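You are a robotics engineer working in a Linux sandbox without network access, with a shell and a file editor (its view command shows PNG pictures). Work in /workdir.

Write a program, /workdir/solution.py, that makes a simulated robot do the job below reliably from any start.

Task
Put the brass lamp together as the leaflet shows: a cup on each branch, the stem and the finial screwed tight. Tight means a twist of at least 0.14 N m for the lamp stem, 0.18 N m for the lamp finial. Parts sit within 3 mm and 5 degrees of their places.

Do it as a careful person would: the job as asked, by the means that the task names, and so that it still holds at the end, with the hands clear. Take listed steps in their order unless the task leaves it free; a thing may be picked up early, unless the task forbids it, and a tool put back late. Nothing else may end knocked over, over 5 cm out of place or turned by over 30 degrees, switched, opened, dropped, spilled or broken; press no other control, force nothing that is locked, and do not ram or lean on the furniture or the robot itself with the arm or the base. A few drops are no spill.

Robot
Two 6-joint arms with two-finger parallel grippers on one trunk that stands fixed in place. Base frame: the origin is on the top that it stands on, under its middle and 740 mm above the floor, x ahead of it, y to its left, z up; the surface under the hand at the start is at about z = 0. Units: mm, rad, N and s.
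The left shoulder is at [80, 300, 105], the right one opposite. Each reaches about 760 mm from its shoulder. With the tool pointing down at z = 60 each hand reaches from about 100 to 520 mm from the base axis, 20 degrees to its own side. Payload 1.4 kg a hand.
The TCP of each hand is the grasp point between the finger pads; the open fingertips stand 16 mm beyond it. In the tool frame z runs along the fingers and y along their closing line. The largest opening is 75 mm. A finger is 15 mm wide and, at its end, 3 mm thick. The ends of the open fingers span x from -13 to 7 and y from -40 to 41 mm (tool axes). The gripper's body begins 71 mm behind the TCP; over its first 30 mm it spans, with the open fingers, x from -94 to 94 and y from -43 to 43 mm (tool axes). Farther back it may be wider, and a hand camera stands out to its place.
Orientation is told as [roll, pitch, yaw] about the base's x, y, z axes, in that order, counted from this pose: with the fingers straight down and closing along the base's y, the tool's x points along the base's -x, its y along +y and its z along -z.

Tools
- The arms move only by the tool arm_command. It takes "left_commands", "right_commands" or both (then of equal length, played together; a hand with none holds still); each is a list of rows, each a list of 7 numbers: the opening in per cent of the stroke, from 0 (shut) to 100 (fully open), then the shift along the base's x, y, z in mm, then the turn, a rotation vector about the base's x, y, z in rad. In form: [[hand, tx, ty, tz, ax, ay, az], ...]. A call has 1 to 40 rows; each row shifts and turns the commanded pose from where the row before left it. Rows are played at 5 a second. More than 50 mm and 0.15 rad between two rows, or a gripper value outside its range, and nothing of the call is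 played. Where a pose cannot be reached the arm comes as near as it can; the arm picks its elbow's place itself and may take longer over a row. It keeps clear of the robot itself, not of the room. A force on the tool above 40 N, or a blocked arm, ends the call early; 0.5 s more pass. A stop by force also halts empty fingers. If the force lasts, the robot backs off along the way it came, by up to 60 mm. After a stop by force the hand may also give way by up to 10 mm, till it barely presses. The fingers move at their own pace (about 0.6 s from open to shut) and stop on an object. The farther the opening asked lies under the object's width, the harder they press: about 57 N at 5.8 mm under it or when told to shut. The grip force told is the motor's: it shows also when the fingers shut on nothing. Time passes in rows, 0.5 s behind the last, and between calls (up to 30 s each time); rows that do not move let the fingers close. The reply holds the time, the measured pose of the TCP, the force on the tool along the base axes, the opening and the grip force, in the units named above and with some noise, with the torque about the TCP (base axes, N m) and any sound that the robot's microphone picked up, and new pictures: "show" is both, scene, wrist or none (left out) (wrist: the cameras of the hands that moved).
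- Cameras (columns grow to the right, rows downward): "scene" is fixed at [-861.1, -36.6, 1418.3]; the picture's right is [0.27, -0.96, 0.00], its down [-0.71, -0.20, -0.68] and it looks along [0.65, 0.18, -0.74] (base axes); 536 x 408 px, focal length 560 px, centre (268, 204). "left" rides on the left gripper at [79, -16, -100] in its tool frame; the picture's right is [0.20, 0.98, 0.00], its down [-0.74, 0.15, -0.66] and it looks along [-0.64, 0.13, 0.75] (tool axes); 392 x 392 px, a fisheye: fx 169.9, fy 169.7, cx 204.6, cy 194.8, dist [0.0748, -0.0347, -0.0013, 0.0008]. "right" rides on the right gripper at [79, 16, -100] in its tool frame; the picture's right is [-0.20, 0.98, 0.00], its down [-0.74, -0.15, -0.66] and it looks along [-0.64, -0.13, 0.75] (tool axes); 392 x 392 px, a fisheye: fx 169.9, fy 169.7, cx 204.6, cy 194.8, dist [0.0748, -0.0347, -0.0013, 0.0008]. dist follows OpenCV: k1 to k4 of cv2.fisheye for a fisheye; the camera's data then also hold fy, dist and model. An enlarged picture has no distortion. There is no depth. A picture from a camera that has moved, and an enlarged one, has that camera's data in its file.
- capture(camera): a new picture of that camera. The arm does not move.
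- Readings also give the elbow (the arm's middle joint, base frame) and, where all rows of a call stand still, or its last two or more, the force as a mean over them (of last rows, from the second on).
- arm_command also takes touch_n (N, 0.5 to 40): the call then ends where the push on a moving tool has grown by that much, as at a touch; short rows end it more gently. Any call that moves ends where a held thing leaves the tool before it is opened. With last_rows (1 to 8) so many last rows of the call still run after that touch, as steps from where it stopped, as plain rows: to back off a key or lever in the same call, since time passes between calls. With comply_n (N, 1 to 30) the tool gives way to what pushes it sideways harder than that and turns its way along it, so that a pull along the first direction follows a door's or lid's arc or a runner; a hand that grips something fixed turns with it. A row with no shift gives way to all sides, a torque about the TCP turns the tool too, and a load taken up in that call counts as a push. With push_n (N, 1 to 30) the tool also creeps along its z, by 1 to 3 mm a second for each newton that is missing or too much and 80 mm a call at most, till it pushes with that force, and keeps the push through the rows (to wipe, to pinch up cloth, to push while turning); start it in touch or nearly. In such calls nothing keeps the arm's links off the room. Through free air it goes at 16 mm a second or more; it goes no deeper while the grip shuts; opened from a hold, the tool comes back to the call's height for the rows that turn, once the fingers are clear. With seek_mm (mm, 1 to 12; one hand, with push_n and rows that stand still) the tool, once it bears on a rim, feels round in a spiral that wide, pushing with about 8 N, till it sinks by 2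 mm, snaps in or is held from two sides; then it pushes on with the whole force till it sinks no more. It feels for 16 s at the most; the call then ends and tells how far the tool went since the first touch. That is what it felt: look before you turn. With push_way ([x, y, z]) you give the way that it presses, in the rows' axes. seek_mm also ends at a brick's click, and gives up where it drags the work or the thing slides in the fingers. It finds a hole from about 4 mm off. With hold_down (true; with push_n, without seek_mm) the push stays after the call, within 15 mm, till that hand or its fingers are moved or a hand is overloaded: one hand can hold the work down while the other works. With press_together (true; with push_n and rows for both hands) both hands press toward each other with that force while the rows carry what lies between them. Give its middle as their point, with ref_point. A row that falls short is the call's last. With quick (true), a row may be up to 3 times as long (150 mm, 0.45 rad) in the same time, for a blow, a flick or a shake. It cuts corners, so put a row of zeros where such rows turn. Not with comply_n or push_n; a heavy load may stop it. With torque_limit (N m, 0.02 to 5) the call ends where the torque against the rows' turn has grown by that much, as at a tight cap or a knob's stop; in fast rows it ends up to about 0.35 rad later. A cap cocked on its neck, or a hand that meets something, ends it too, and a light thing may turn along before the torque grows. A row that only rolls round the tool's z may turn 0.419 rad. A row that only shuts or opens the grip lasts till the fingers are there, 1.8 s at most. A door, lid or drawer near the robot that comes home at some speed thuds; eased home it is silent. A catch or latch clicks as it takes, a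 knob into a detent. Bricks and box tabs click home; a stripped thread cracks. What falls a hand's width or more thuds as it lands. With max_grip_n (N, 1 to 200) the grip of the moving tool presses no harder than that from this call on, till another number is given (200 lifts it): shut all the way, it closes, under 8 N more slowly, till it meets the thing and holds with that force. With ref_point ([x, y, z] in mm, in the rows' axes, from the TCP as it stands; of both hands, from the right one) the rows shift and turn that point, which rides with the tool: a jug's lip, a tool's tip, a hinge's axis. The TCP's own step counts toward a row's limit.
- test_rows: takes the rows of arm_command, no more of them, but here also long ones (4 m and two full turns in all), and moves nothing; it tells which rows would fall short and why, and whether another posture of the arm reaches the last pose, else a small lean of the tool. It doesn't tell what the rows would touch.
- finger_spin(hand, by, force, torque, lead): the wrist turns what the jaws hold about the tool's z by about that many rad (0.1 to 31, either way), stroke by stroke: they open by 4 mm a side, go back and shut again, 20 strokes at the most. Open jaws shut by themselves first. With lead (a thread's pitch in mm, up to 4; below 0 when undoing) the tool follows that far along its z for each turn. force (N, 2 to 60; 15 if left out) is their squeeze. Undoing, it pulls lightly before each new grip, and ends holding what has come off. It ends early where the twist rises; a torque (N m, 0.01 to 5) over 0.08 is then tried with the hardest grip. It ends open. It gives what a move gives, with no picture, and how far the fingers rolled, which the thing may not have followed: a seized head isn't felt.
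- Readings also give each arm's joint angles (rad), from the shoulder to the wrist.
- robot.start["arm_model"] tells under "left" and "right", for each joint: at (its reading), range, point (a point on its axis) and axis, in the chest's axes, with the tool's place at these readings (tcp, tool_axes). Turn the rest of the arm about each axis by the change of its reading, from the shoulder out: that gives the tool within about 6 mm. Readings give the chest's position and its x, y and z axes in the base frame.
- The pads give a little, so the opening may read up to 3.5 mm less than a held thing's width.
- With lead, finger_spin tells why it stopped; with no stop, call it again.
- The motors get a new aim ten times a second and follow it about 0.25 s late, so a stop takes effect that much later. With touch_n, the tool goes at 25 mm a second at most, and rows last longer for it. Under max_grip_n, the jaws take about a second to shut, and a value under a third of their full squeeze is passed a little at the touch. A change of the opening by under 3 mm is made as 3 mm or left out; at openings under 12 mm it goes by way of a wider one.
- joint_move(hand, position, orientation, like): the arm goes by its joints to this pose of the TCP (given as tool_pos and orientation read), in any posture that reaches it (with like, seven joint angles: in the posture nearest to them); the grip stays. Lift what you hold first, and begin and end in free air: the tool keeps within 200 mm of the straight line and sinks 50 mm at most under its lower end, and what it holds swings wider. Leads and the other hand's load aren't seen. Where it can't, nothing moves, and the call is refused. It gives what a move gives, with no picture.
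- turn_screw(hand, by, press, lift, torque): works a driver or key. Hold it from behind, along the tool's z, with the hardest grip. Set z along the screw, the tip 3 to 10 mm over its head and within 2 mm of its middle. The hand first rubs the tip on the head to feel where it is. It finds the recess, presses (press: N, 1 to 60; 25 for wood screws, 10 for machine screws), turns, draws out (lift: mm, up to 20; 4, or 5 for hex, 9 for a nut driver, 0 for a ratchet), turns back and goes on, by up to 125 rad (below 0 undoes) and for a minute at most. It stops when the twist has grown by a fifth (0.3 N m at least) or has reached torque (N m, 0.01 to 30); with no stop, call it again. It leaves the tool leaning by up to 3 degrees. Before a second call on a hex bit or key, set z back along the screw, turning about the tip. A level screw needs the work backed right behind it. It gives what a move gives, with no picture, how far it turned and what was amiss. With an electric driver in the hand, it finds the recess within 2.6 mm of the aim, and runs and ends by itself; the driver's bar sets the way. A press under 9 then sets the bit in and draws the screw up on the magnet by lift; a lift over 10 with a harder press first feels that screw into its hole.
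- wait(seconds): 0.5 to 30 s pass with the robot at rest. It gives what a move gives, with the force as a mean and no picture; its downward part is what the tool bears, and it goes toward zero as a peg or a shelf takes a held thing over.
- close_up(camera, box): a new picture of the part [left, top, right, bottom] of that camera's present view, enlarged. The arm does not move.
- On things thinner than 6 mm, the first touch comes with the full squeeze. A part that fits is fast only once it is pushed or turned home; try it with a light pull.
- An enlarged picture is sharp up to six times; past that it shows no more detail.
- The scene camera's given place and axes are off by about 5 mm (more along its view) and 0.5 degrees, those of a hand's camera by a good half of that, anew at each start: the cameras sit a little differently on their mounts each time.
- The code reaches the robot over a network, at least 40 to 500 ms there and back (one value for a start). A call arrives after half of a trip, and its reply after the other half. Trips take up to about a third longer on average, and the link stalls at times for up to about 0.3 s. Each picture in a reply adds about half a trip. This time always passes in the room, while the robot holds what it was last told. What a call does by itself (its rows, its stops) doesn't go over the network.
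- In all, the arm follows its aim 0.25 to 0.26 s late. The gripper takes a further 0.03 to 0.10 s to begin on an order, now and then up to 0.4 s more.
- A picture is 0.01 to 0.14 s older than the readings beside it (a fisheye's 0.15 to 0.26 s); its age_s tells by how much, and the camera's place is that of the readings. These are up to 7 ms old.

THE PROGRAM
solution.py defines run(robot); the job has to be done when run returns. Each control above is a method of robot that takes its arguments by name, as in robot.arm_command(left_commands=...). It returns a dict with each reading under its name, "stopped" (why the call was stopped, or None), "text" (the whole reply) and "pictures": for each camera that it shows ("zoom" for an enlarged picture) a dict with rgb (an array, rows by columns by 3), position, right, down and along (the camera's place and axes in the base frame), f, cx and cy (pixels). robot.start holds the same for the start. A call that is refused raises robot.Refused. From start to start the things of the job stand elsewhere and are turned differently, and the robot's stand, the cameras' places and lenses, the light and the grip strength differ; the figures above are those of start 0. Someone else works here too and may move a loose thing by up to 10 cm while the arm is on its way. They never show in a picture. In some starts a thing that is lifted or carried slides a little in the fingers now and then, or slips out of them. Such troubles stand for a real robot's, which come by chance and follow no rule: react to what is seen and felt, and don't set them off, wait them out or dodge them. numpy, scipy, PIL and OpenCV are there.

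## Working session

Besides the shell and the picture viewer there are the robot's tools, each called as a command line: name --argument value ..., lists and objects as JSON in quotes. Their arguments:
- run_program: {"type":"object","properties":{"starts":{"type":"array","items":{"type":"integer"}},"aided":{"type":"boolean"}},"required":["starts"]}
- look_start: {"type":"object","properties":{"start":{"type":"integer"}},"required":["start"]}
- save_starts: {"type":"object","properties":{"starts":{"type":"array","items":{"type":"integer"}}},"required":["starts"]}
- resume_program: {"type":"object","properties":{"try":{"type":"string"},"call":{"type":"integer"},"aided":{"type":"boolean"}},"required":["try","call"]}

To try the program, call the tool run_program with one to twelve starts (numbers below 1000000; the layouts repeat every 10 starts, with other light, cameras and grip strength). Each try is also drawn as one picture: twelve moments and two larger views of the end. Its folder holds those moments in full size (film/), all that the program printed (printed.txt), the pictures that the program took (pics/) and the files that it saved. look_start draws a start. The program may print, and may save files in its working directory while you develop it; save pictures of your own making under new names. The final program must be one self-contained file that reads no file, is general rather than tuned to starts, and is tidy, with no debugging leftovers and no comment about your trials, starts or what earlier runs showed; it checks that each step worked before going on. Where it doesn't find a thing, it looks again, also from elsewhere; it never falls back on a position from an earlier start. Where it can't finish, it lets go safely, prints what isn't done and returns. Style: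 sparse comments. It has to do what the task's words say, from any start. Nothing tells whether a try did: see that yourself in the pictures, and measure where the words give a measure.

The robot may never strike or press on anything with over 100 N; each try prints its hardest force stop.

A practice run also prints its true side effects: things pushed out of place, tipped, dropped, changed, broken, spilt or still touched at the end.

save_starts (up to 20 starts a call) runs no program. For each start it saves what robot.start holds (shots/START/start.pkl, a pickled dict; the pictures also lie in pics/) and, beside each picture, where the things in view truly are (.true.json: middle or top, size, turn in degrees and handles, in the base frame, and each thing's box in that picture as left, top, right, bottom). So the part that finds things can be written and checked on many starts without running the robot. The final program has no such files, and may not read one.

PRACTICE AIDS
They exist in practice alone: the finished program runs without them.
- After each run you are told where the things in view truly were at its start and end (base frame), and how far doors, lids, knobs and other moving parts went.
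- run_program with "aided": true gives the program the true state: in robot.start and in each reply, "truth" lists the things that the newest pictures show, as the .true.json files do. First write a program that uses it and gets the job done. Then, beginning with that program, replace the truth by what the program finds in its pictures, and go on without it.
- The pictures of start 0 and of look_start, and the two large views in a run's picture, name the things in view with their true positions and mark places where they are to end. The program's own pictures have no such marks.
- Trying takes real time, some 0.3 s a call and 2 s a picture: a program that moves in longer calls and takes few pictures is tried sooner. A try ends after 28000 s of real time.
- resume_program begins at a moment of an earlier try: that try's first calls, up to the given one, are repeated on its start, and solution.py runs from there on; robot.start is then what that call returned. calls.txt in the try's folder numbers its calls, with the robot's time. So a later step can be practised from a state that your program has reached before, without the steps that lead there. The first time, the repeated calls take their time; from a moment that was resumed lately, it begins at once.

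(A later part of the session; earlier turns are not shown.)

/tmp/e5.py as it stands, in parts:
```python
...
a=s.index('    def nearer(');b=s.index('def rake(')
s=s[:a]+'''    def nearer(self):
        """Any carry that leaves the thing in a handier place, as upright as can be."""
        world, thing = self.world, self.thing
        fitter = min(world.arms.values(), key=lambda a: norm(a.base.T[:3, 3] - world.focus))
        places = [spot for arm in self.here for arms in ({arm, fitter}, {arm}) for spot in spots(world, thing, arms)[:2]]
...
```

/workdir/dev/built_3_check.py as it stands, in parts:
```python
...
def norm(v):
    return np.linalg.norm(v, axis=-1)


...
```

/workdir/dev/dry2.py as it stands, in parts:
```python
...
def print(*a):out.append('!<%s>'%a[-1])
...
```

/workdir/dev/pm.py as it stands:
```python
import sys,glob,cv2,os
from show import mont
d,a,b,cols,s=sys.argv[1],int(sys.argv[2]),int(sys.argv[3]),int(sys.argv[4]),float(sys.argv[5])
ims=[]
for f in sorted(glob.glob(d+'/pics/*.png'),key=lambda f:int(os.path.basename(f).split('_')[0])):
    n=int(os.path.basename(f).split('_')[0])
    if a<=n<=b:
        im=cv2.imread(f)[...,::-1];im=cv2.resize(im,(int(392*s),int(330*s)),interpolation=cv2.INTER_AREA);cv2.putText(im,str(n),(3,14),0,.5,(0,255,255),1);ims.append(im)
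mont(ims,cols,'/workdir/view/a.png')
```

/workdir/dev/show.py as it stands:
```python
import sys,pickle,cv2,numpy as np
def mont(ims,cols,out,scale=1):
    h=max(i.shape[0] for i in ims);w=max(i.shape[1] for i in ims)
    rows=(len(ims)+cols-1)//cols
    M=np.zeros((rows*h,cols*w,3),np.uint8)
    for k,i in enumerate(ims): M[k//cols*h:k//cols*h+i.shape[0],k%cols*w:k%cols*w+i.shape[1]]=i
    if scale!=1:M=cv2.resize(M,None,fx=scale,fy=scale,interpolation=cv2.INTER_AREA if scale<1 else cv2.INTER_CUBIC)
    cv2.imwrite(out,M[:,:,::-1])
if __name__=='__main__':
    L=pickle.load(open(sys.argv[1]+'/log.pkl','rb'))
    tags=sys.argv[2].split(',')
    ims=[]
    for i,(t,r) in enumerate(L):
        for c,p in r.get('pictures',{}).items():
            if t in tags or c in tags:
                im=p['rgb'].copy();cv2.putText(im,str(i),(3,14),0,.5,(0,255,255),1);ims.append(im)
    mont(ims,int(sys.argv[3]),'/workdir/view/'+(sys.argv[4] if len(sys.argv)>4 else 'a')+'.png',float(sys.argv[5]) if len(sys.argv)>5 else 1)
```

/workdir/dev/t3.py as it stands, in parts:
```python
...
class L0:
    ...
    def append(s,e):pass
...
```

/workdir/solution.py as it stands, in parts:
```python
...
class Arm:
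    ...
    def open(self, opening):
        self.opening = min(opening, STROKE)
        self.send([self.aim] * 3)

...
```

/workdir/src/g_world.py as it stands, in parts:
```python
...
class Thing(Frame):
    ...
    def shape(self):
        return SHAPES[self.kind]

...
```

View /workdir/view/a.png

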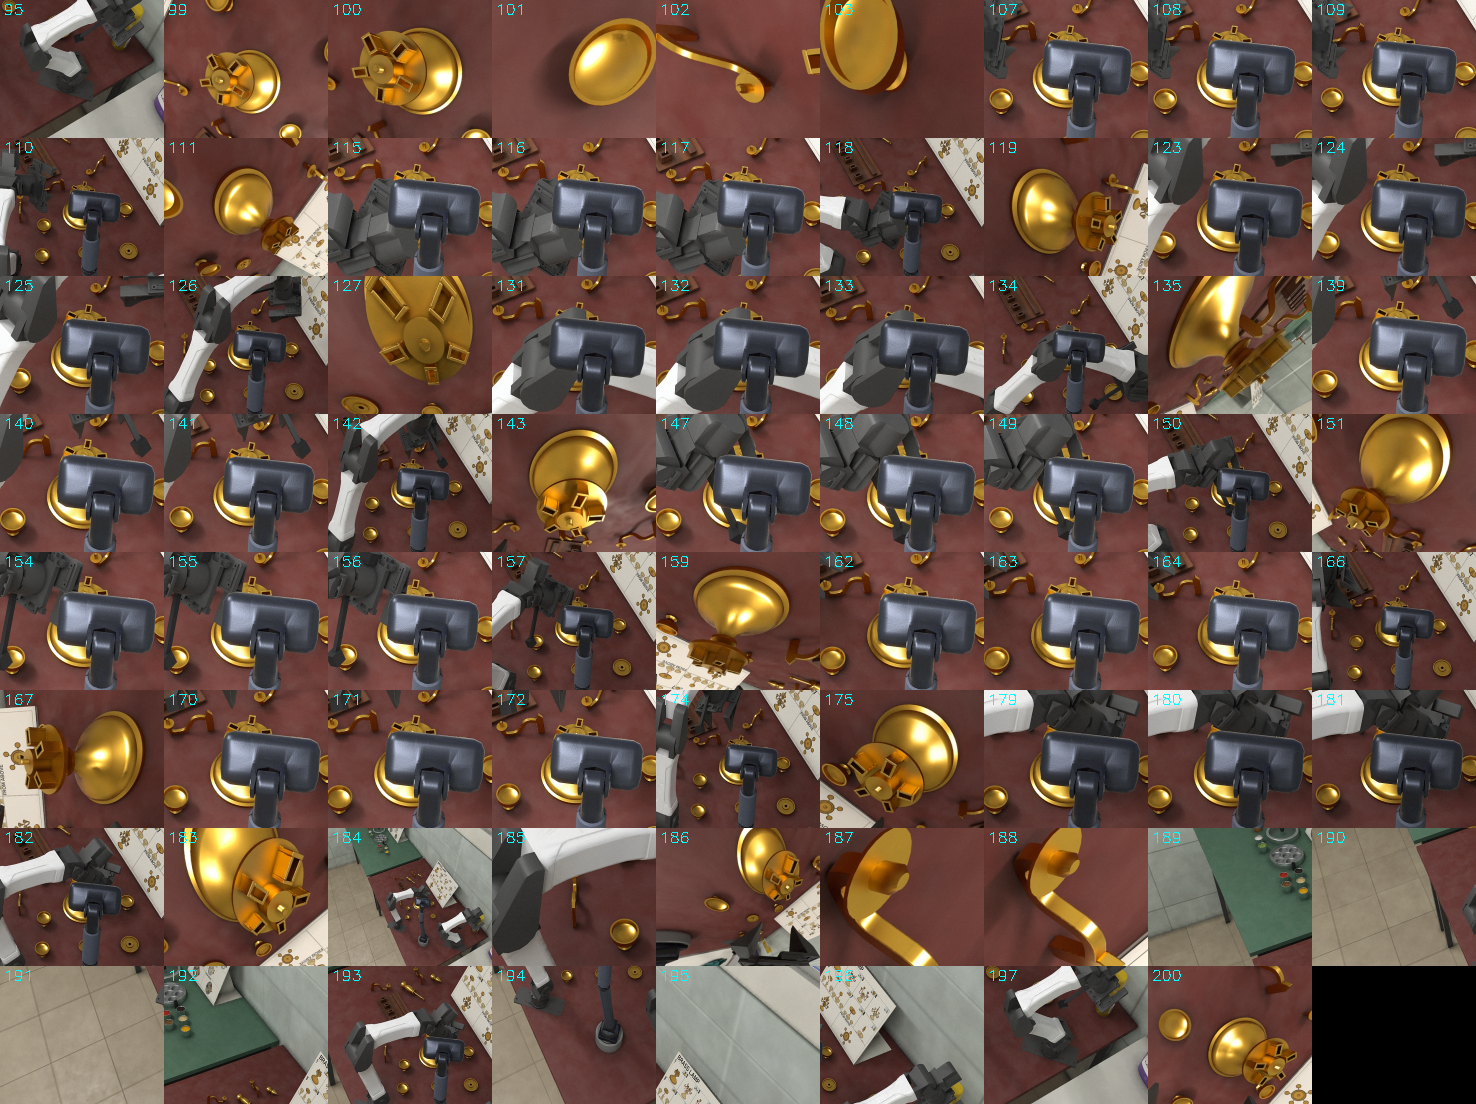

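```bash
cd /workdir/dev; python pm.py ../runs/052_start222 219 285 7 .52
```

```text
(no output)
```

View /workdir/view/a.png

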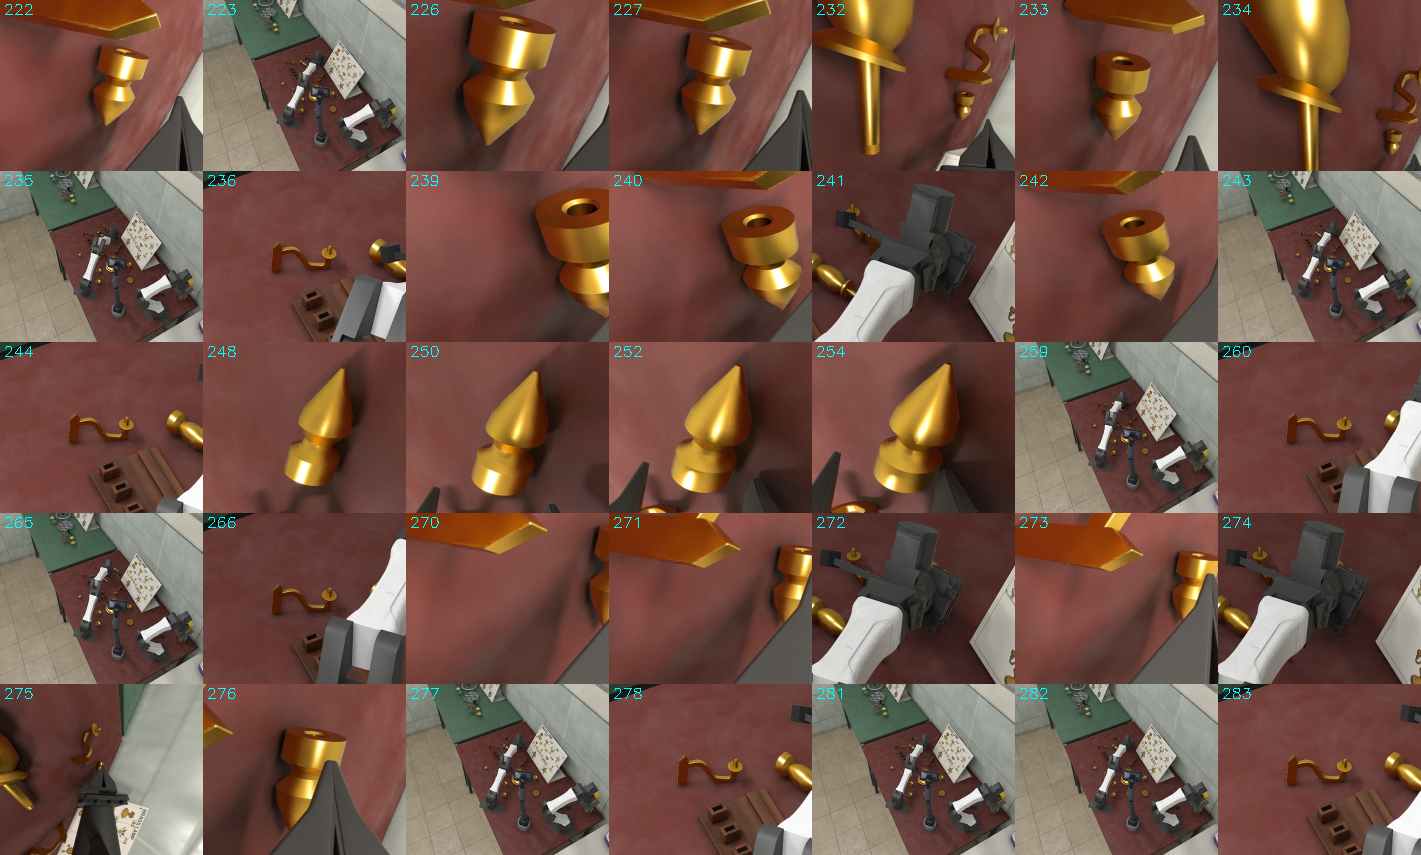

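```bash
cd /workdir; sed -n '/^class Options/,/^def rake_stroke/p' solution.py; sed -n '/^# -* the job/,/^def tighten/p' solution.py; python - <<'E'
import json,glob,numpy as np
np.set_printoptions(precision=2,suppress=True)
for n in (222,226,227,232,233,239,240,242,248,250,252,254,270,276):
    f=glob.glob('/workdir/runs/052_start222/pics/%d_*.json'%n)[0];d=json.load(open(f))
    print(n,{k:np.round(v,2) for k,v in d.items() if k in('position','along','right')})
E
```

```text
class Options:
    """The carries that are open to a thing, from where it is now."""

    def __init__(self, world, thing):
        self.world, self.thing, self.grasps = world, thing, GRASPS[thing.kind]
        self.holder = thing.parent if thing.parent in world.arms.values() else None
        self.spaces = {arm: Space(world, arm, [thing, world.other(arm)]) for arm in world.arms.values()}
        if self.holder:
            self.here = {self.holder: InHand(self.holder)}
        else:
            self.here = {arm: Stop(space, self.grasps, thing.T, thing.lift, True) for arm, space in self.spaces.items()}
            self.here = {arm: stop for arm, stop in self.here.items() if stop.feasible()}

    def toll(self, arm):
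        return 0 if arm.calibrated else 7

    def to(self, T, rise, least=-20.):
        """The best carry to the pose T."""
        legs = [Leg(stop, Stop(self.spaces[arm], stop.grasps, T, rise), least + self.toll(arm)) for arm, stop in self.here.items()]
        return max(filter(None, legs), key=lambda leg: leg.score - self.toll(leg.arm), default=None)

    def by_table(self, seats, least):
        """The best carry to a spot from which the thing can go on to a seat later."""
        world, kind, best = self.world, self.thing.kind, None
        later = {arm: Space(world, arm, [self.thing, world.other(arm)], finished_lamp(world)[:5 if kind == 'branch' else None])
                 for arm in self.spaces}
        for arm in sorted(self.spaces, key=lambda a: norm(a.base.T[:3, 3] - world.foot.middle)):
            ends = [Stop(self.spaces[arm], self.grasps, seat.T, seat.depth + 16) for seat in seats]
            for giver in sorted(self.here, key=lambda a: a is not arm):
                for spot in spots(world, self.thing, {arm, giver}):
                    for T in lying_at(kind, spot, 2 if kind in ('stem', 'finial') else 1):
                        start = Stop(later[arm], self.grasps, T, 25)
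                        onward = max(Leg(start, end, least + self.toll(arm)).score for end in ends) - self.toll(arm)
                        leg = self.to(T, 16, least - 8) if onward > least + .1 else None
                        if leg:
                            best, least = leg, min(onward, leg.score + 8 - self.toll(leg.arm))
                    if best and least > 12:
                        return best
        return best

    def nearer(self):
        """Any carry that leaves the thing in a handier place, as upright as can be."""
        world, thing = self.world, self.thing
        fitter = min(world.arms.values(), key=lambda a: norm(a.base.T[:3, 3] - world.focus))
        places = [spot for arm in self.here for arms in ({arm, fitter}, {arm}) for spot in spots(world, thing, arms)[:2]]
        poses = [T for spot in np.unique(places, axis=0) for T in lying_at(thing.kind, spot, 3)]
        if thing.T[2, 2] < -.7 or self.holder:
            poses += [T for spot in places[-2:] for T in tipping_at(thing.kind, spot)]
        rank = [-round(T[2, 2], 1) + .03 * apply(T, thing.shape.hull)[:, 2].min() + .01 * world.rng.random() for T in poses]
        poses = [poses[k] for k in np.argsort(rank)]
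        if self.holder:
            drops = [T for spot in places[-2:] for T in dropping_at(self.holder, spot)]
            poses += sorted(drops, key=lambda T: apply(T, thing.shape.hull)[:, 2].min() - 5 * T[2, 2])
        return next(filter(None, (self.to(T, 16) for T in poses)), None)


def carry(world, thing, leg, seat=None):
    """Takes a thing to its seat or, without one, to the table."""
    arm, near = leg.arm, leg.second.tools[leg.g, leg.j]
    if prepare(world, arm):
        return
    make_room(world, arm, thing.middle, near[:3, 3])
    if not arm.held:
        pick(world, leg, thing)
    if seat:
        insert(world, arm, seat, near)
    else:
        put_down(world, arm, leg.second.T, near)


def rake_stroke(world, arm, thing, pull):
# ---------------------------------------------------------------- the job

TIGHT = dict(stem=.14, finial=.18)
PITCH = 1.25
# kind: its host, its poses on the host, the depth of the fit, the height where a thread bites
JOINTS = dict(
    branch=('foot', [pose(rz(k * 72 * DEG)) @ shift(30, 0, 87) for k in range(5)], 20, 0),
    cup=('branch', [shift(76.3, 0, 37.1)], 12.1, 0),
    stem=('foot', [shift(z=109)], 10, 3.4),
    dish=('stem', [shift(z=75.7)], 63.1, 0),
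    spacer=('stem', [shift(z=85.7)], 53.1, 0),
    bowl=('stem', [shift(z=107.7)], 31.1, 0),
    finial=('stem', [shift(z=129.8)], 9, 6.8),
)


def lamp_poses(foot):
    poses = [('foot', foot)]
    for kind, (host, places, _, _) in JOINTS.items():
        poses += [(kind, T @ place) for name, T in list(poses) if name == host for place in places]
    return poses[1:]


def seats_of(world, kind):
    host, places, depth, bite = JOINTS[kind]
    hosts = [t for t in world.things if t.kind == host and (t.seat or t is world.foot)]
    return [t.seats.setdefault((kind, k), Seat(kind, t, place, depth, bite)) for t in hosts for k, place in enumerate(places)]


def loose(world, kind):
    return [t for t in world.things if t.kind == kind and not t.seat]


def advance(world, kind, seats):
    """Makes the next carry toward filling these empty seats."""
    things = world.held or loose(world, kind)
    options = [Options(world, thing) for thing in things]
    if things[0].kind != kind or world.held and world.setbacks > 1:
        return relocate(world, options[0])
    legs = [[o.to(seat.T, seat.depth + 16) for seat in seats] for o in options]
    scores = np.array([[leg.score - o.toll(leg.arm) if leg else -30 for leg in row] for o, row in zip(options, legs)])
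    pairs = zip(*linear_sum_assignment(np.clip(scores, 0, 20) + .01 * scores, maximize=True))
    # a part that lies on its side needs the most room at its seat
    i, j = max(pairs, key=lambda p: scores[p] + 20 * (scores[p] >= 16 and things[p[0]].T[2, 2] < .9))
    if scores[i, j] < 16 - 10 * things[i].moves:
        i = max(range(len(things)), key=lambda k: bool(options[k].here) + .001 * scores[k].max() - .1 * things[k].moves)
        j = np.argmax(scores[i])
        detour = options[i].by_table(seats, max(scores[i, j] + 4, -10))
        if detour:
            return carry(world, things[i], detour)
    if legs[i][j]:
        return carry(world, things[i], legs[i][j], seats[j])
    relocate(world, options[i])


def relocate(world, options):
    if leg := options.here and options.nearer():
        carry(world, options.thing, leg)
    elif options.holder:
        raise Trouble(f'no place for the {options.thing.kind}')
    else:
        rake(world, options.thing)


def hemmed_in(world):
    """The loose things that no hand could take once the lamp has grown."""
    lamp = finished_lamp(world)
    for thing in [t for kind in JOINTS for t in loose(world, kind)]:
        others = [t for t in world.things if t.kind in JOINTS and not t.seat] + list(world.arms.values())
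        stops = (Stop(Space(world, arm, others, lamp[:5 if thing.kind == 'branch' else None]), GRASPS[thing.kind], thing.T, 25, True)
                 for arm in world.arms.values())
        thing.handy = thing.handy or thing.moves > 0 or any(stop.feasible(-3) for stop in stops)
    found = [t for kind in JOINTS for t in loose(world, kind) if not t.handy]
    return sorted(found, key=lambda t: norm(t.middle[:2] - world.foot.middle[:2]))


def clear_round_foot(world):
    """Moves one thing that the lamp would hem in; tells whether there was one."""
    for thing in world.held or hemmed_in(world):
        options = Options(world, thing)
        seats = [Seat(thing.kind, world.table, T, JOINTS[kind][2]) for kind, T in lamp_poses(world.foot.T) if kind == thing.kind]
        leg = options.by_table(seats[:2], -10)
        if leg:
            carry(world, thing, leg)
        else:
            relocate(world, options)
        return True
    return False


def tighten(world, seat):
222 {'position': array([717.7, 348.6, 100.5]), 'right': array([0.34, 0.13, 0.93]), 'along': array([ 0.69, -0.7 , -0.16])}
226 {'position': array([723. , 352. ,  96.6]), 'right': array([0.29, 0.13, 0.95]), 'along': array([ 0.71, -0.7 , -0.12])}
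227 {'position': array([723. , 352. ,  96.7]), 'right': array([0.29, 0.13, 0.95]), 'along': array([ 0.71, -0.7 , -0.12])}
232 {'position': array([646.9, 359. , 108.8]), 'right': array([0.29, 0.13, 0.95]), 'along': array([ 0.71, -0.7 , -0.12])}
233 {'position': array([646.9, 359. , 108.8]), 'right': array([0.29, 0.13, 0.95]), 'along': array([ 0.71, -0.7 , -0.12])}
239 {'position': array([722.9, 351.8, 132.2]), 'right': array([ 0.46, -0.14,  0.88]), 'along': array([ 0.58, -0.7 , -0.42])}
240 {'position': array([722.9, 351.9, 132. ]), 'right': array([ 0.46, -0.14,  0.88]), 'along': array([ 0.58, -0.7 , -0.42])}
242 {'position': array([723.2, 352. , 133.1]), 'right': array([ 0.46, -0.14,  0.88]), 'along': array([ 0.58, -0.7 , -0.42])}
248 {'position': array([655.9, 189.8, 145.9]), 'right': array([-0.56, -0.11, -0.82]), 'along': array([ 0.47,  0.78, -0.42])}
250 {'position': array([684. , 192.6, 117.2]), 'right': array([-0.56, -0.1 , -0.82]), 'along': array([ 0.47,  0.78, -0.42])}
252 {'position': array([698. , 196.2, 103. ]), 'right': array([-0.56, -0.1 , -0.82]), 'along': array([ 0.47,  0.78, -0.42])}
254 {'position': array([706.5, 198.3, 101.1]), 'right': array([-0.55, -0.1 , -0.83]), 'along': array([ 0.48,  0.78, -0.41])}
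270 {'position': array([718.4, 372.7, 131.8]), 'right': array([ 0.47, -0.13,  0.88]), 'along': array([ 0.59, -0.69, -0.42])}
276 {'position': array([718.4, 372.7, 131.8]), 'right': array([ 0.46, -0.13,  0.88]), 'along': array([ 0.59, -0.69, -0.42])}
```

```bash
cd /workdir; sed -n '/^class Arm/,/^# -* the room/p' solution.py; sed -n '/^def audit/,/^# -* the job/p' solution.py | head -70; sed -n '/^def found_on/,/^def /p' solution.py | head -60
```

```text
class Arm:
    """Readings, commands and the errors between the read and the true pose of one arm."""

    ESTIMATE = 'errors'

    def __init__(self, robot, belief, side):
        self.robot, self.belief, self.side = robot, belief, side
        self.told_base = shift(60, 300 * SIDES[side], 105)
        self.base = Frame(belief, None, self.told_base, spread(2, (.5, 1.1, .4)))
        # joint offsets, their give under load, a shift of the tool, and offsets that change with each move
        self.errors = np.zeros(21)
        self.errors[9:11] = .5 * DEG
        self.index = belief.add(self, UNKNOWN)
        self.q, self.held, self.load, self.calibrated = None, None, 0., False
        self.note(robot.start)
        self.aim, self.opening = self.read.copy(), self.width
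        self.view = View(robot.start['pictures'][side])
        self.mount = inv(self.read) @ self.view.T
        self.camera = Frame(belief, self, self.mount, spread(2.5, .4))

    def nudge(self, d):
        self.errors += d

    def weight(self, frames):
        """The torque of the hand's weight and its load about each joint (N m)."""
        mass = np.array([-44, 0, -90, 1.]) + self.load * np.array([0, 0, 0, 1])
        lever = frames[..., 6:, :3, :] @ mass - mass[3] * frames[..., :6, :3, 3]
        return (np.cross(lever, [0, 0, -.01]) * joint_axes(frames)).sum(-1)

    def loosen(self, factor):
        part = slice(self.index.stop - 6, self.index.stop)
        self.belief.P[part, part] += factor * np.diag(WANDER ** 2)

    def distrust(self):
        """Has the arm calibrated anew before its next work."""
        self.belief.P[self.index, self.index] += UNKNOWN / 2
        self.calibrated = False

    def offsets(self, q):
        e, frames = self.errors, chain(self.told_base, q)
        return e[:6] + e[6:12] * self.weight(frames) + joint_steps(frames) @ e[12:15] + e[15:]

    def lagging(self, q):
        """How many rows the joints need to follow each step of a list of readings."""
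        steps = joint_steps(chain(self.told_base, q)) @ self.errors[12:15]
        return np.nan_to_num(np.abs(np.diff(steps, axis=0)).max(1)) / .02

    def frames(self, q):
        """The true frames of the links at the joint readings q."""
        return chain(self.base.T, q + self.offsets(q))

    def joints(self, T, rounds=1):
        """The joint readings at which the tool truly has the pose T."""
        aim = shift(*-self.errors[12:15]) @ T
        for _ in range(rounds):
            q = solve(self.base.T, aim) - self.errors[:6]
            aim = T @ np.linalg.inv(self.frames(q)[..., 6, :, :]) @ aim
        bent = solve(self.base.T, T)[..., 2:3] > .36
        return np.where(bent, solve(self.base.T, aim) - self.errors[:6], np.nan)

    @property
    def T(self):
        return self.frames(self.q)[6]

    def jacobian(self):
        frames, told = self.frames(self.q), chain(self.told_base, self.q)
        screws = np.c_[np.cross(frames[:6, :3, 3], joint_axes(frames)), joint_axes(frames)].T
        J = self.base.jacobian()
        J[:, self.index] = np.c_[screws, screws * self.weight(told), screws @ joint_steps(told), screws]
        return J

    def balls(self, q, opening):
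        """The hand and the links as balls, for any array of joint readings."""
        frames = self.frames(q)
        hand = moved(frames[..., 6, :, :], hand_balls(opening, self.mount[:3, 3]))
        return np.concatenate([hand] + [moved(frames[..., k, :, :], b) for k, b in LIMBS.items()], -2)

    def set_read(self, T):
        q = solve(self.told_base, T)
        if np.isnan(q).any():
            return
        if self.q is not None:
            travel = np.abs(q - self.q)
            keep = np.exp(-travel / .3 - norm(travel) / 2)
            P, part = self.belief.P, slice(self.index.stop - 6, self.index.stop)
            self.errors[15:] *= keep
            P[part] *= keep[:, None]
            P[:, part] *= keep
            P[part, part] += np.diag(WANDER ** 2 * (1 - keep ** 2))
        self.read, self.q = T, q

    def note(self, reply):
        reading = {key[len(self.side) + 1:]: value for key, value in reply.items() if key.startswith(self.side + '_')}
        self.set_read(pose(Rotation.from_euler('xyz', reading['orientation']).as_matrix() @ DOWN, reading['tool_pos']))
        self.width = reading['grip_width']
        self.force = np.array(reading.get('mean force', reading['contact_force']))
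        self.torque = np.array(reading['wrist_torque'])

    def rows(self, poses, openings=None):
        """The argument that commands these read poses, a row each."""
        per_cent = np.clip(100 * np.broadcast_to(openings or self.opening, len(poses)) / STROKE, 0, 100)
        return {self.side + '_commands': [np.r_[hand, b[:3, 3] - a[:3, 3], rotvec(b[:3, :3] @ a[:3, :3].T)].tolist()
                                          for hand, a, b in zip(per_cent, [self.aim] + poses, poses)]}

    def send(self, poses, openings=None, **options):
        reply = self.robot.arm_command(**self.rows(poses, openings), **options)
        self.note(reply)
        stopped = reply['stopped'] or next((key for key in reply if 'out of reach' in key), None)
        self.aim = self.read.copy() if stopped else poses[-1]
        return stopped

    def accepts(self, poses):
        """Tells whether the robot would go all the way through these read poses."""
        some = poses[::-1][::1 + len(poses) // 38][::-1]
        return not any('fall short' in key for key in self.robot.test_rows(**self.rows(some)))

    def play(self, poses, rest=0, trust=.5, **options):
        """Commands the read poses, a row each; tells why the call was stopped, if it was."""
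        poses = poses + poses[-1:] * rest
        for first in range(0, len(poses), 40):
            if stopped := self.send(poses[first:first + 40], **options):
                return stopped
        lag = untwist(inv(self.aim) @ self.read)
        self.aim = self.aim @ twist(lag * trust * np.repeat([1, .5], 3))

    def paced(self, start, goal, mm):
        """The read poses of a straight joint move, a row each, easing in and out."""
        dense = densify(np.array([start, goal]), .01)
        T = chain(self.told_base, dense)[:, 6]
        turn = norm(Rotation.from_matrix(T[1:, :3, :3] @ T[:-1, :3, :3].transpose(0, 2, 1)).as_rotvec())
        cost = np.max([norm(np.diff(T[:, :3, 3], axis=0)) / mm, turn / .12, np.abs(np.diff(dense, axis=0)).max(1) / .15,
                       self.lagging(dense)], 0)
        length = np.r_[0, np.cumsum(cost + 1e-9)]
        ramp = np.arange(1, int(length[-1]) + 3.)
        pace = np.minimum(1, .4 * np.minimum(ramp, ramp[::-1]))
        while pace.sum() < length[-1]:
            pace = np.insert(pace, len(pace) // 2, 1.)
        share = np.interp(np.cumsum(pace) / pace.sum() * length[-1], length, np.linspace(0, 1, len(dense)))
        return list(chain(self.told_base, start + share[:, None] * (goal - start))[:, 6])

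    def course(self, path):
        """The read poses that lead through a list of joint readings."""
        start = solve(self.told_base, self.aim)
        path = [self.q if np.isnan(start).any() else start, *path]
        return [T for a, b in zip(path, path[1:]) for T in self.paced(a, b, 26 if self.held else 40)]

    def glide(self, *goals, mm=8., rad=.05, **options):
        """Moves the tool along straight lines through true poses."""
        q = self.joints(np.array(goals), 3)
        if leeway(q).min() < -.025:
            return 'out of reach'
        poses = [self.aim]
        for goal, rows in zip(chain(self.told_base, q)[:, 6], self.lagging(np.vstack([self.q, q]))):
            start = poses[-1]
            d = untwist(inv(start) @ goal)
            n = int(np.ceil(max(norm(d[:3]) / mm, norm(d[3:]) / rad, rows, 1e-3)))
            poses += [start @ twist(d * k / n) for k in range(1, n + 1)]
        return self.play(poses[1:], **options)

    def open(self, opening):
        self.opening = min(opening, STROKE)
        self.send([self.aim] * 3)

    def shut(self, width):
        """Closes gently on something of this width, then grips; tells whether it is there."""
        self.opening = 0
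        self.send([self.aim] * 5, [width + 4, max(width - 2.5, 0), 0, 0, 0])
        return max(width - 6, 1.5) < self.width < width + 4

    def hold(self, thing):
        self.held, self.load, self.held_width = thing, MASS[thing.kind] if thing else 0., self.width

    def pad_gap(self, T):
        """How far the held thing would be from the pads, were it at the pose T."""
        pads = apply(inv(T) @ self.T, [(0, side * self.width / 2, 7) for side in (-1, 1)])
        return TREES[self.held.kind].query(pads)[0].max()

    def still_holds(self):
        return self.width > max(1.5, .4 * self.held_width)


def densify(path, step):
    counts = np.ceil(np.abs(np.diff(path, axis=0)).max(1) / step + 1e-9).astype(int)
    return np.vstack([path[:1]] + [np.linspace(a, b, n + 1)[1:] for a, b, n in zip(path, path[1:], counts)])


# ---------------------------------------------------------------- the room
def audit(world):
    """Fits each part that could have been knocked off the lamp in a new picture; drops those that are gone."""
    world.shaken = False
    fitted = [t for kind in (*TIGHT, 'cup', 'branch') for t in world.things if t.seat and t.kind == kind]
    if fitted:
        follow_foot(world)
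    for thing in (t for t in fitted if not t.bears):
        thing.loosen(thing.freedom(.3, .5))
        if not inspect(world, thing):
            world.forget(thing)
        elif thing.kind not in TIGHT and not thing.seat.holds(thing, .5):
            thing.seat.part = thing.seat = None


def found_on(world, seat):
    """Tells whether a part that was lost has come to rest on this seat."""
    thing = Thing(world.belief, seat.kind, seat.T, spread(0, 0))
    thing.reset(seat.host, seat.local @ shift(z=seat.bite), spread((.5, .5, 1.5), 1))
    world.things.append(thing)
    if inspect(world, thing, .52) and seat.holds(thing, seat.bite):
        thing.seat, seat.part = seat, thing
    else:
        world.things.remove(thing)
    return bool(seat.part)


def survey(world):
    """Lifts the hands out of the scene camera's view and finds the things."""
    for arm in world.arms.values():
        find_can(world, arm, arm.view)
        arm.play(arm.course([np.r_[arm.q[0], FOLDED[0]]]), rest=1)
        find_can(world, arm, View(world.robot.capture(camera=arm.side)['pictures'][arm.side]))
    for again in range(3):
        world.view = View(world.robot.capture(camera='scene')['pictures']['scene'])
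        if not world.leaflet:
            find_leaflet(world, find_table(world))
        if not again:
            park(world, world.arms['left'])
        scan_scene(world)
        if world.leaflet and world.foot:
            break
        park(world, world.arms['left' if again else 'right'], .6)


# ---------------------------------------------------------------- the job
def found_on(world, seat):
    """Tells whether a part that was lost has come to rest on this seat."""
    thing = Thing(world.belief, seat.kind, seat.T, spread(0, 0))
    thing.reset(seat.host, seat.local @ shift(z=seat.bite), spread((.5, .5, 1.5), 1))
    world.things.append(thing)
    if inspect(world, thing, .52) and seat.holds(thing, seat.bite):
        thing.seat, seat.part = seat, thing
    else:
        world.things.remove(thing)
    return bool(seat.part)


def survey(world):
```

```bash
cd /workdir; sed -n '/^def inspect/,/^def audit/p' solution.py; sed -n '/^def prepare/,/^def /p' solution.py | head -30;  sed -n '/^def peek/,/^def /p;/^def look_from/,/^def /p' solution.py; grep -n "^def " solution.py | sed -n '60,140p' | cut -c1-90 | tr '\n' ';'; for f in runs/0[34]*_start*[25]/trace.txt; do n=$(grep -c " rake " $f); [ $n -gt 0 ] && { echo $f; grep -E " rake |carry left finial|Trouble" $f | grep -v "held thing" | cut -c1-130 | head -9; }; done
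```

```text
def inspect(world, thing, least=.42):
    """Tells whether the scene camera or, from up to two sides, a hand's camera sees a thing."""
    if world.look(None, thing, least=least + .1)[0]:
        return True
    for arm in [a for a in world.arms.values() if a.calibrated and not a.held and norm(a.base.T[:3, 3] - thing.middle) < 650][:1]:
        make_room(world, arm, thing.middle)
        for far in (0, 1):
            q = viewpoints(world, arm, thing.middle, (170, 300), 25, 80)
            if go_to_any(world, arm, q[np.argsort(np.abs(norm(q - arm.q) - far))]) and world.look(arm, thing, least=least)[0]:
                return True
    return False


def follow_foot(world):
    """Finds the foot anew with the scene camera, in case it has been pushed; its parts ride along."""
    foot, before = world.foot, world.belief.P.copy()
    for mm, degrees in ((1, 1), (8, 6), (45, 12)):
        foot.loosen(foot.freedom(mm, degrees))
        if world.look(None, foot, least=.5)[0]:
            return world.look(None, foot)[0]
    world.belief.P = before
    return False


def review(world):
    """Checks that there is brass wherever a part should be; drops those that are gone and looks for them."""
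    view = world.view = View(world.robot.capture(camera='scene')['pictures']['scene'])
    brass = morph(colours(view)[0], cv2.MORPH_DILATE, 3)
    robot, gone = morph(covered(world, view, world.camera.T, [])[1], cv2.MORPH_DILATE, 13), []
    for thing in [t for t in world.things if t.kind not in ('rack', 'can') and t not in world.held]:
        u = view.project(apply(inv(world.camera.T) @ thing.T, SURFACE[thing.kind])).round().astype(int)
        x, y = u[view.inside(u)].T
        shown = brass[y, x][~robot[y, x]]
        if len(shown) <= .6 * len(u):
            continue
        # only a thing that this camera has shown before can be missed by it
        if shown.mean() > (.7 if thing.kind == 'foot' else .4):
            thing.in_view = True
        elif thing.in_view or thing.seat:
            if thing.seat or thing is world.foot:
                follow_foot(world)
            thing.loosen(thing.freedom(*((.3, .5) if thing.seat else (3, 4))))
            if not (inspect(world, thing) if thing.seat else world.look(None, thing)[0]) and not thing.bears:
                world.forget(thing)
                gone.append(thing.kind)
    scan_scene(world, gone)


def audit(world):
def prepare(world, arm):
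    """Calibrates an arm before its first work; tells whether that was due."""
    if arm.calibrated:
        return False
    make_room(world, arm, world.foot.middle)
    calibrate(world, arm)
    return True


def crowding(balls, place):
1589:def approach(world, arm, thing, tool, opening):;1611:def pick(world, leg, thing):;1629:def check_hold(world, arm, strict=True, shaken=False):;1644:def over(T, arm, near):;1653:def bring(world, arm, seat, near):;1671:def line_up(world, arm, seat, goal):;1694:def work_down(arm, seat, goal, height):;1706:def let_go(arm, away=30):;1713:def insert(world, arm, seat, near):;1741:def put_down(world, arm, T, near):;1755:def stroke_grasp(world, arm, thing):;1770:def is_tight(kind, twists):;1777:def screw(world, arm, thing, tool, width, arc):;1822:def finished_lamp(world):;1827:def room_at(world, thing, places):;1834:def remoteness(arm, places):;1839:def spots(world, thing, arms):;1851:def lying_at(kind, spot, ways):;1858:def tipping_at(kind, spot):;1866:def dropping_at(arm, spot):;1933:def carry(world, thing, leg, seat=None):;1947:def rake_stroke(world, arm, thing, pull):;1983:def plan_rake(world, thing):;2000:def rake(world, thing):;2034:def colours(view):;2047:def morph(mask, how, size):;2051:def on_level(view, camera, pixels, z):;2057:def covered(world, view, camera, things):;2073:def find_table(world):;2084:def find_leaflet(world, table):;2123:def find_can(world, arm, view):;2146:def guesses(view, camera, blob, ground, kinds, rests):;2190:def on_rack(world, thing):;2195:def identify(world, arm, view, blob, ground, kinds, rests):;2240:def unexplained(world, arm, view):;2264:def scan(world, arm, view):;2285:def scan_scene(world, kinds=COUNTS):;2293:def scan_round(world, arm, place):;2298:def missing(world, kinds):;2302:def search(world, kinds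, afar=True):;2329:def inspect(world, thing, least=.42):;2342:def follow_foot(world):;2353:def review(world):;2377:def audit(world):;2391:def found_on(world, seat):;2403:def survey(world):;2437:def lamp_poses(foot):;2444:def seats_of(world, kind):;2450:def loose(world, kind):;2454:def advance(world, kind, seats):;2476:def relocate(world, options):;2485:def hemmed_in(world):;2497:def clear_round_foot(world):;2511:def tighten(world, seat):;2522:def regain(world, kind, seats):;2532:def next_step(world):;2549:def recover(world):;2571:def keep_at(world, step, most):;2596:def get_ready(world):;2601:def withdraw(world):;2619:def lacking(world):;2631:def assemble(world):;2643:def run(robot):;runs/036_start62/trace.txt
#69 rake [[  0.15   0.43   0.89 808.48]
#78 rake [[  0.16   0.47   0.87 802.72]
#87 rake [[  0.19   0.6    0.78 774.42]
#696 Trouble: the spacer has moved
#705 Trouble: the spacer is not where it was
#792 carry left finial [723. 282.  12.] to [311. 540.  14.] False 10.4 58.0
#818 carry left finial [340. 540.  12.] to [389. 158. 238.] True 25.3 26.0
runs/036_start65/trace.txt
#74 rake [[ -0.08   0.45   0.89 795.68]
#78 rake [[ -0.08   0.45   0.89 791.25]
#87 rake [[  0.07   0.54   0.84 788.03]
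#98 rake [[  0.06   0.45   0.89 807.74]
#109 rake [[  0.07   0.5    0.86 798.11]
#120 rake [[ -0.25  -0.33   0.91 793.15]
#211 Trouble: the branch has moved
#328 Trouble: missed the branch
#475 Trouble: the cup is not where it was
runs/038_start102/trace.txt
#67 rake [[  0.15   0.43   0.89 808.92]
#76 rake [[  0.16   0.48   0.87 803.5 ]
#85 rake [[  0.18   0.6    0.78 774.06]
#760 carry left finial [723. 284.  12.] to [169. -40.  14.] False 10.7 58.0
#785 carry left finial [139. -41.  12.] to [333. 100. 238.] True 21.7 26.0
runs/038_start105/trace.txt
#75 rake [[ -0.06   0.5    0.86 777.06]
#84 rake [[ -0.07  -0.26   0.96 800.39]
#93 rake [[ -0.26  -0.31   0.91 779.35]
#102 carry left finial [730. 326.  12.] to [240. 451.  14.] False 4.3 58.0
#208 Trouble: the branch has moved
#785 carry left finial [242. 478.  12.] to [372. 188. 239.] True 25.1 26.0
runs/038_start112/trace.txt
#128 Trouble: the hand camera does not see the foot
#226 Trouble: the hand camera does not see the foot
#324 Trouble: the hand camera does not see the foot
#422 Trouble: the hand camera does not see the foot
#460 rake [[  0.13   0.43   0.89 807.11]
#556 Trouble: the hand camera does not see the foot
#558 rake [[  0.13   0.43   0.89 807.1 ]
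#645 Trouble: the hand camera does not see the foot
#647 rake [[  0.15   0.43   0.89 810.23]
runs/038_start115/trace.txt
#75 rake [[ -0.06   0.45   0.89 787.16]
#84 rake [[ -0.07  -0.26   0.96 808.92]
#93 rake [[  0.09   0.49   0.87 793.68]
#102 rake [[ -0.26  -0.31   0.91 789.61]
#189 Trouble: the branch has moved
#488 Trouble: the stem has moved
#728 carry left finial [716. 334.  12.] to [171.  40.  14.] False 10.6 58.0
#753 carry left finial [200.  40.  12.] to [381. 191. 239.] True 25.0 26.0
runs/039_start112/trace.txt
#125 rake [[  0.02   0.36   0.93 812.27]
#130 rake [[  0.02   0.36   0.93 812.04]
#141 rake [[  0.14   0.48   0.87 802.2 ]
#145 rake [[  0.14   0.48   0.87 800.32]
#156 rake [[  0.16   0.57   0.81 786.17]
#166 carry left finial [742. 289.  12.] to [129. -60.  14.] False 5.2 58.0
#198 Trouble: the branch has moved
#270 Trouble: the branch has moved
#276 Trouble: the branch has moved
runs/040_start122/trace.txt
#72 rake [[  0.03   0.45   0.89 801.23]
#81 rake [[  0.15   0.43   0.89 811.36]
#90 rake [[  0.03   0.5    0.87 797.33]
#99 rake [[  0.19   0.6    0.78 775.01]
#783 carry left finial [724. 281.  12.] to [169. -60.  14.] False 10.7 58.0
#808 carry left finial [140. -62.  12.] to [390. 161. 239.] True 24.2 26.0
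runs/040_start125/trace.txt
#81 rake [[ -0.07   0.45   0.89 790.67]
#90 rake [[ -0.07  -0.26   0.96 809.87]
#99 rake [[ -0.25  -0.32   0.91 791.03]
#108 carry left finial [739. 331.  12.] to [260. 431.  14.] False 4.0 58.0
#519 Trouble: the stem has moved
#770 carry left finial [261. 460.  12.] to [384. 193. 239.] True 25.1 26.0
runs/041_start132/trace.txt
#79 rake [[ -0.28  -0.23   0.93 793.15]
#88 rake [[ -0.19  -0.25   0.95 793.37]
#97 rake [[ -0.28  -0.23   0.93 799.98]
#106 rake [[  0.16   0.48   0.87 803.39]
#115 rake [[  0.19   0.6    0.78 775.07]
#353 Trouble: the cup is not where it was
#823 carry left finial [723. 282.  12.] to [169. -40.  14.] False 10.9 58.0
#850 carry left finial [140. -41.  12.] to [389. 158. 239.] True 23.8 26.0
runs/041_start135/trace.txt
#98 rake [[ -0.07   0.5    0.86 785.94]
#107 rake [[ -0.07  -0.26   0.96 806.74]
#116 rake [[ -0.25  -0.32   0.91 789.84]
#125 carry left finial [736. 335.  12.] to [260. 451.  14.] False 0.3 58.0
#139 Trouble: missed the finial
#145 rake [[ -0.2   -0.35   0.91 793.04]
#154 rake [[ -0.11  -0.18   0.98 799.52]
#163 rake [[  0.13   0.43   0.89 803.11]
#172 rake [[  0.     0.45   0.89 797.27]
runs/044_start142/trace.txt
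#193 rake [[  0.03   0.36   0.93 815.72]
#202 rake [[  0.15   0.48   0.87 801.55]
#211 rake [[  0.02   0.63   0.78 767.71]
#930 Trouble: the bowl is not where it was
#977 carry left finial [720. 282.  12.] to [351. 500.  14.] False 10.4 58.0
#1002 carry left finial [381. 501.  12.] to [391. 163. 239.] True 24.8 26.0
runs/044_start152/trace.txt
#107 rake [[  0.15   0.43   0.89 808.79]
#116 rake [[  0.16   0.47   0.87 801.96]
#126 rake [[  0.18   0.56   0.81 783.71]
#821 carry left finial [730. 276.  12.] to [114. -35.  14.] False 9.8 58.0
#848 carry left finial [101. -60.  12.] to [387. 156. 239.] True 25.3 26.0
runs/044_start155/trace.txt
#91 rake [[ -0.07   0.5    0.86 793.3 ]
#95 rake [[ -0.08   0.45   0.89 787.51]
#107 rake [[ -0.07  -0.26   0.96 808.44]
#116 rake [[ -0.25  -0.32   0.91 791.1 ]
#168 Trouble: the branch has moved
#512 Trouble: the stem has moved
#754 carry left finial [735. 328.  12.] to [151.  40.  14.] False 8.9 58.0
#781 carry left finial [180.  40.  12.] to [384. 192. 239.] True 25.4 26.0
runs/048_start172/trace.txt
#125 rake [[  0.03   0.36   0.93 812.68]
#129 rake [[  0.03   0.36   0.93 814.29]
#138 rake [[  0.03   0.5    0.87 795.87]
#147 rake [[  0.19   0.6    0.78 775.13]
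#864 carry left finial [722. 281.  12.] to [311. 440.  14.] False 10.5 58.0
#890 carry left finial [341. 441.  12.] to [388. 161. 238.] True 25.6 26.0
runs/048_start175/trace.txt
#72 rake [[ -0.06   0.45   0.89 791.92]
#81 rake [[ -0.07  -0.26   0.96 811.71]
#91 rake [[ -0.26  -0.31   0.91 790.65]
#101 rake [[ -0.03   0.64   0.77 758.17]
#192 Trouble: the branch has moved
#747 carry left finial [712. 325.  12.] to [191. -40.  14.] False 11.3 58.0
#773 carry left finial [221. -40.  12.] to [383. 187. 239.] True 25.2 26.0
runs/049_start182/trace.txt
#71 rake [[  0.03   0.36   0.93 814.05]
#80 rake [[  0.17   0.52   0.84 794.65]
#754 carry left finial [734. 275.  12.] to [291. 420.  14.] False 10.6 58.0
#780 carry left finial [320. 421.  12.] to [387. 157. 239.] True 25.5 26.0
runs/049_start185/trace.txt
#74 rake [[ -0.06   0.5    0.86 785.67]
#83 rake [[ -0.07  -0.26   0.96 807.09]
#92 rake [[  0.07   0.45   0.89 803.71]
#101 rake [[ -0.05   0.59   0.81 773.59]
#115 Trouble: the branch has moved
#721 carry left finial [720. 336.  12.] to [131.  20.  14.] False 11.4 58.0
#745 carry left finial [160.  20.  12.] to [382. 188. 239.] True 25.3 26.0
```

```bash
cd /workdir/dev; cat > /tmp/fm.py <<'E'
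import sys,glob,cv2,numpy as np
rows=[]
for d,box in (('052_start227',None),('052_start224',None)):
    fs=sorted(glob.glob('/workdir/runs/%s/film/*.png'%d));ims=[]
    for f in fs:
        im=cv2.imread(f);im=cv2.resize(im,(375,285),interpolation=cv2.INTER_AREA);cv2.putText(im,d[-3:]+' '+f.split('_')[-1][:-4],(3,16),0,.55,(0,255,255),1);ims.append(im)
    rows+= [np.hstack(ims[k:k+4]) for k in (0,4)] if d.endswith('7') else [np.hstack(ims[k:k+4]) for k in (4,8)]
cv2.imwrite('/workdir/view/a.png',np.vstack(rows))
E
python /tmp/fm.py
```

```text
(no output)
```

View /workdir/view/a.png

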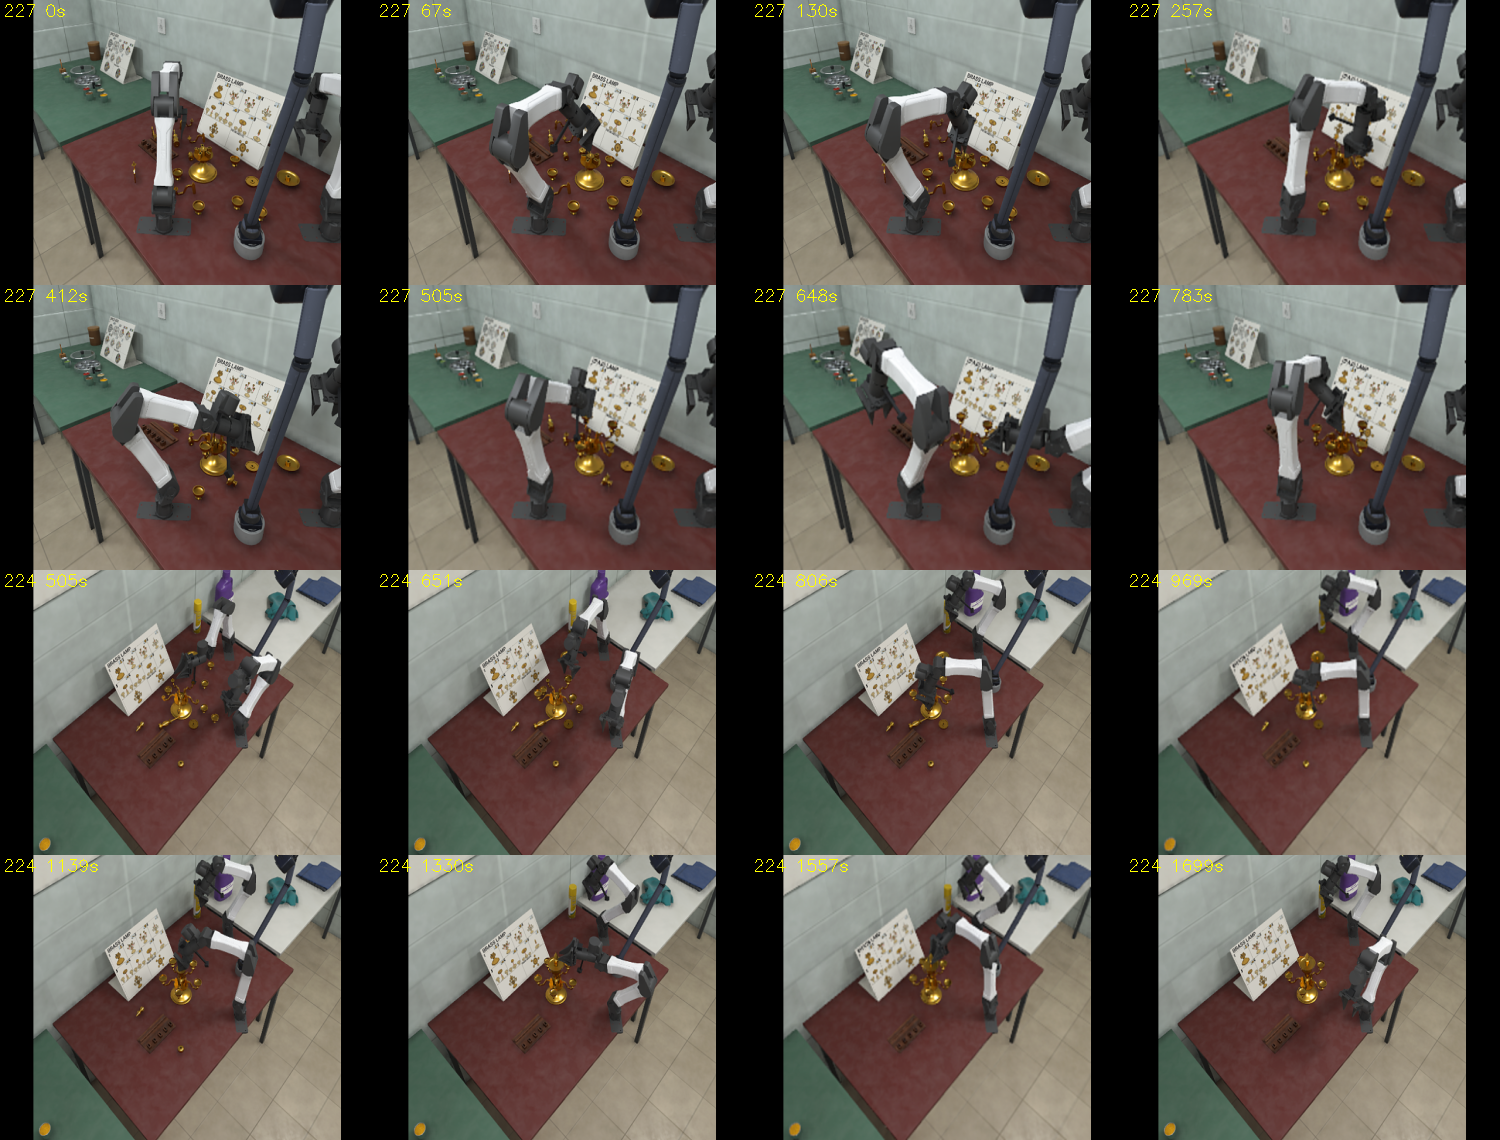

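```bash
cd /workdir/dev; cat > /tmp/fm2.py <<'E'
import sys,glob,cv2,json,os,numpy as np
def crops(d,P,lo,hi,step,half):
    out=[]
    fs=sorted(glob.glob('/workdir/runs/%s/pics/*.json'%d),key=lambda f:int(os.path.basename(f).split('_')[0]))
    s0=json.load(open([f for f in fs if 'scene' in f][0]))
    for f in fs:
        n=int(os.path.basename(f).split('_')[0]);c=json.load(open(f))
        if not lo<=n<=hi or np.linalg.norm(np.subtract(c['position'],s0['position']))>1:continue
        R=np.array([c['right'],c['down'],c['along']]);p=R@(np.array(P)-c['position']);u=p[:2]/p[2]*c['f']+[c['cx'],c['cy']]
        im=cv2.imread(f[:-4]+'png');h=half*c['f']/p[2]
        if not(h*.5<u[0]<im.shape[1]-h*.5 and h*.5<u[1]<im.shape[0]-h*.5):continue
        s=75/h;M=np.array([[s,0,75-s*u[0]],[0,s,75-s*u[1]]]);im=cv2.warpAffine(im,M,(150,150),flags=cv2.INTER_CUBIC)
        cv2.line(im,(75,0),(75,150),(255,255,0),1);cv2.putText(im,str(n),(3,14),0,.5,(0,255,255),1);out.append(im)
    return out[::max(1,len(out)//step)][:step]
A=crops('052_start227',(339,156,30),0,130,30,170)
B=crops('052_start224',(410,156,20),500,1400,40,85)
def grid(L):
    L=L+[np.zeros_like(L[0])]*(-len(L)%10);return np.vstack([np.hstack(L[k:k+10]) for k in range(0,len(L),10)])
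cv2.imwrite('/workdir/view/a.png',np.vstack([grid(A),grid(B)]))
E
python /tmp/fm2.py
```

```text
(no output)
```

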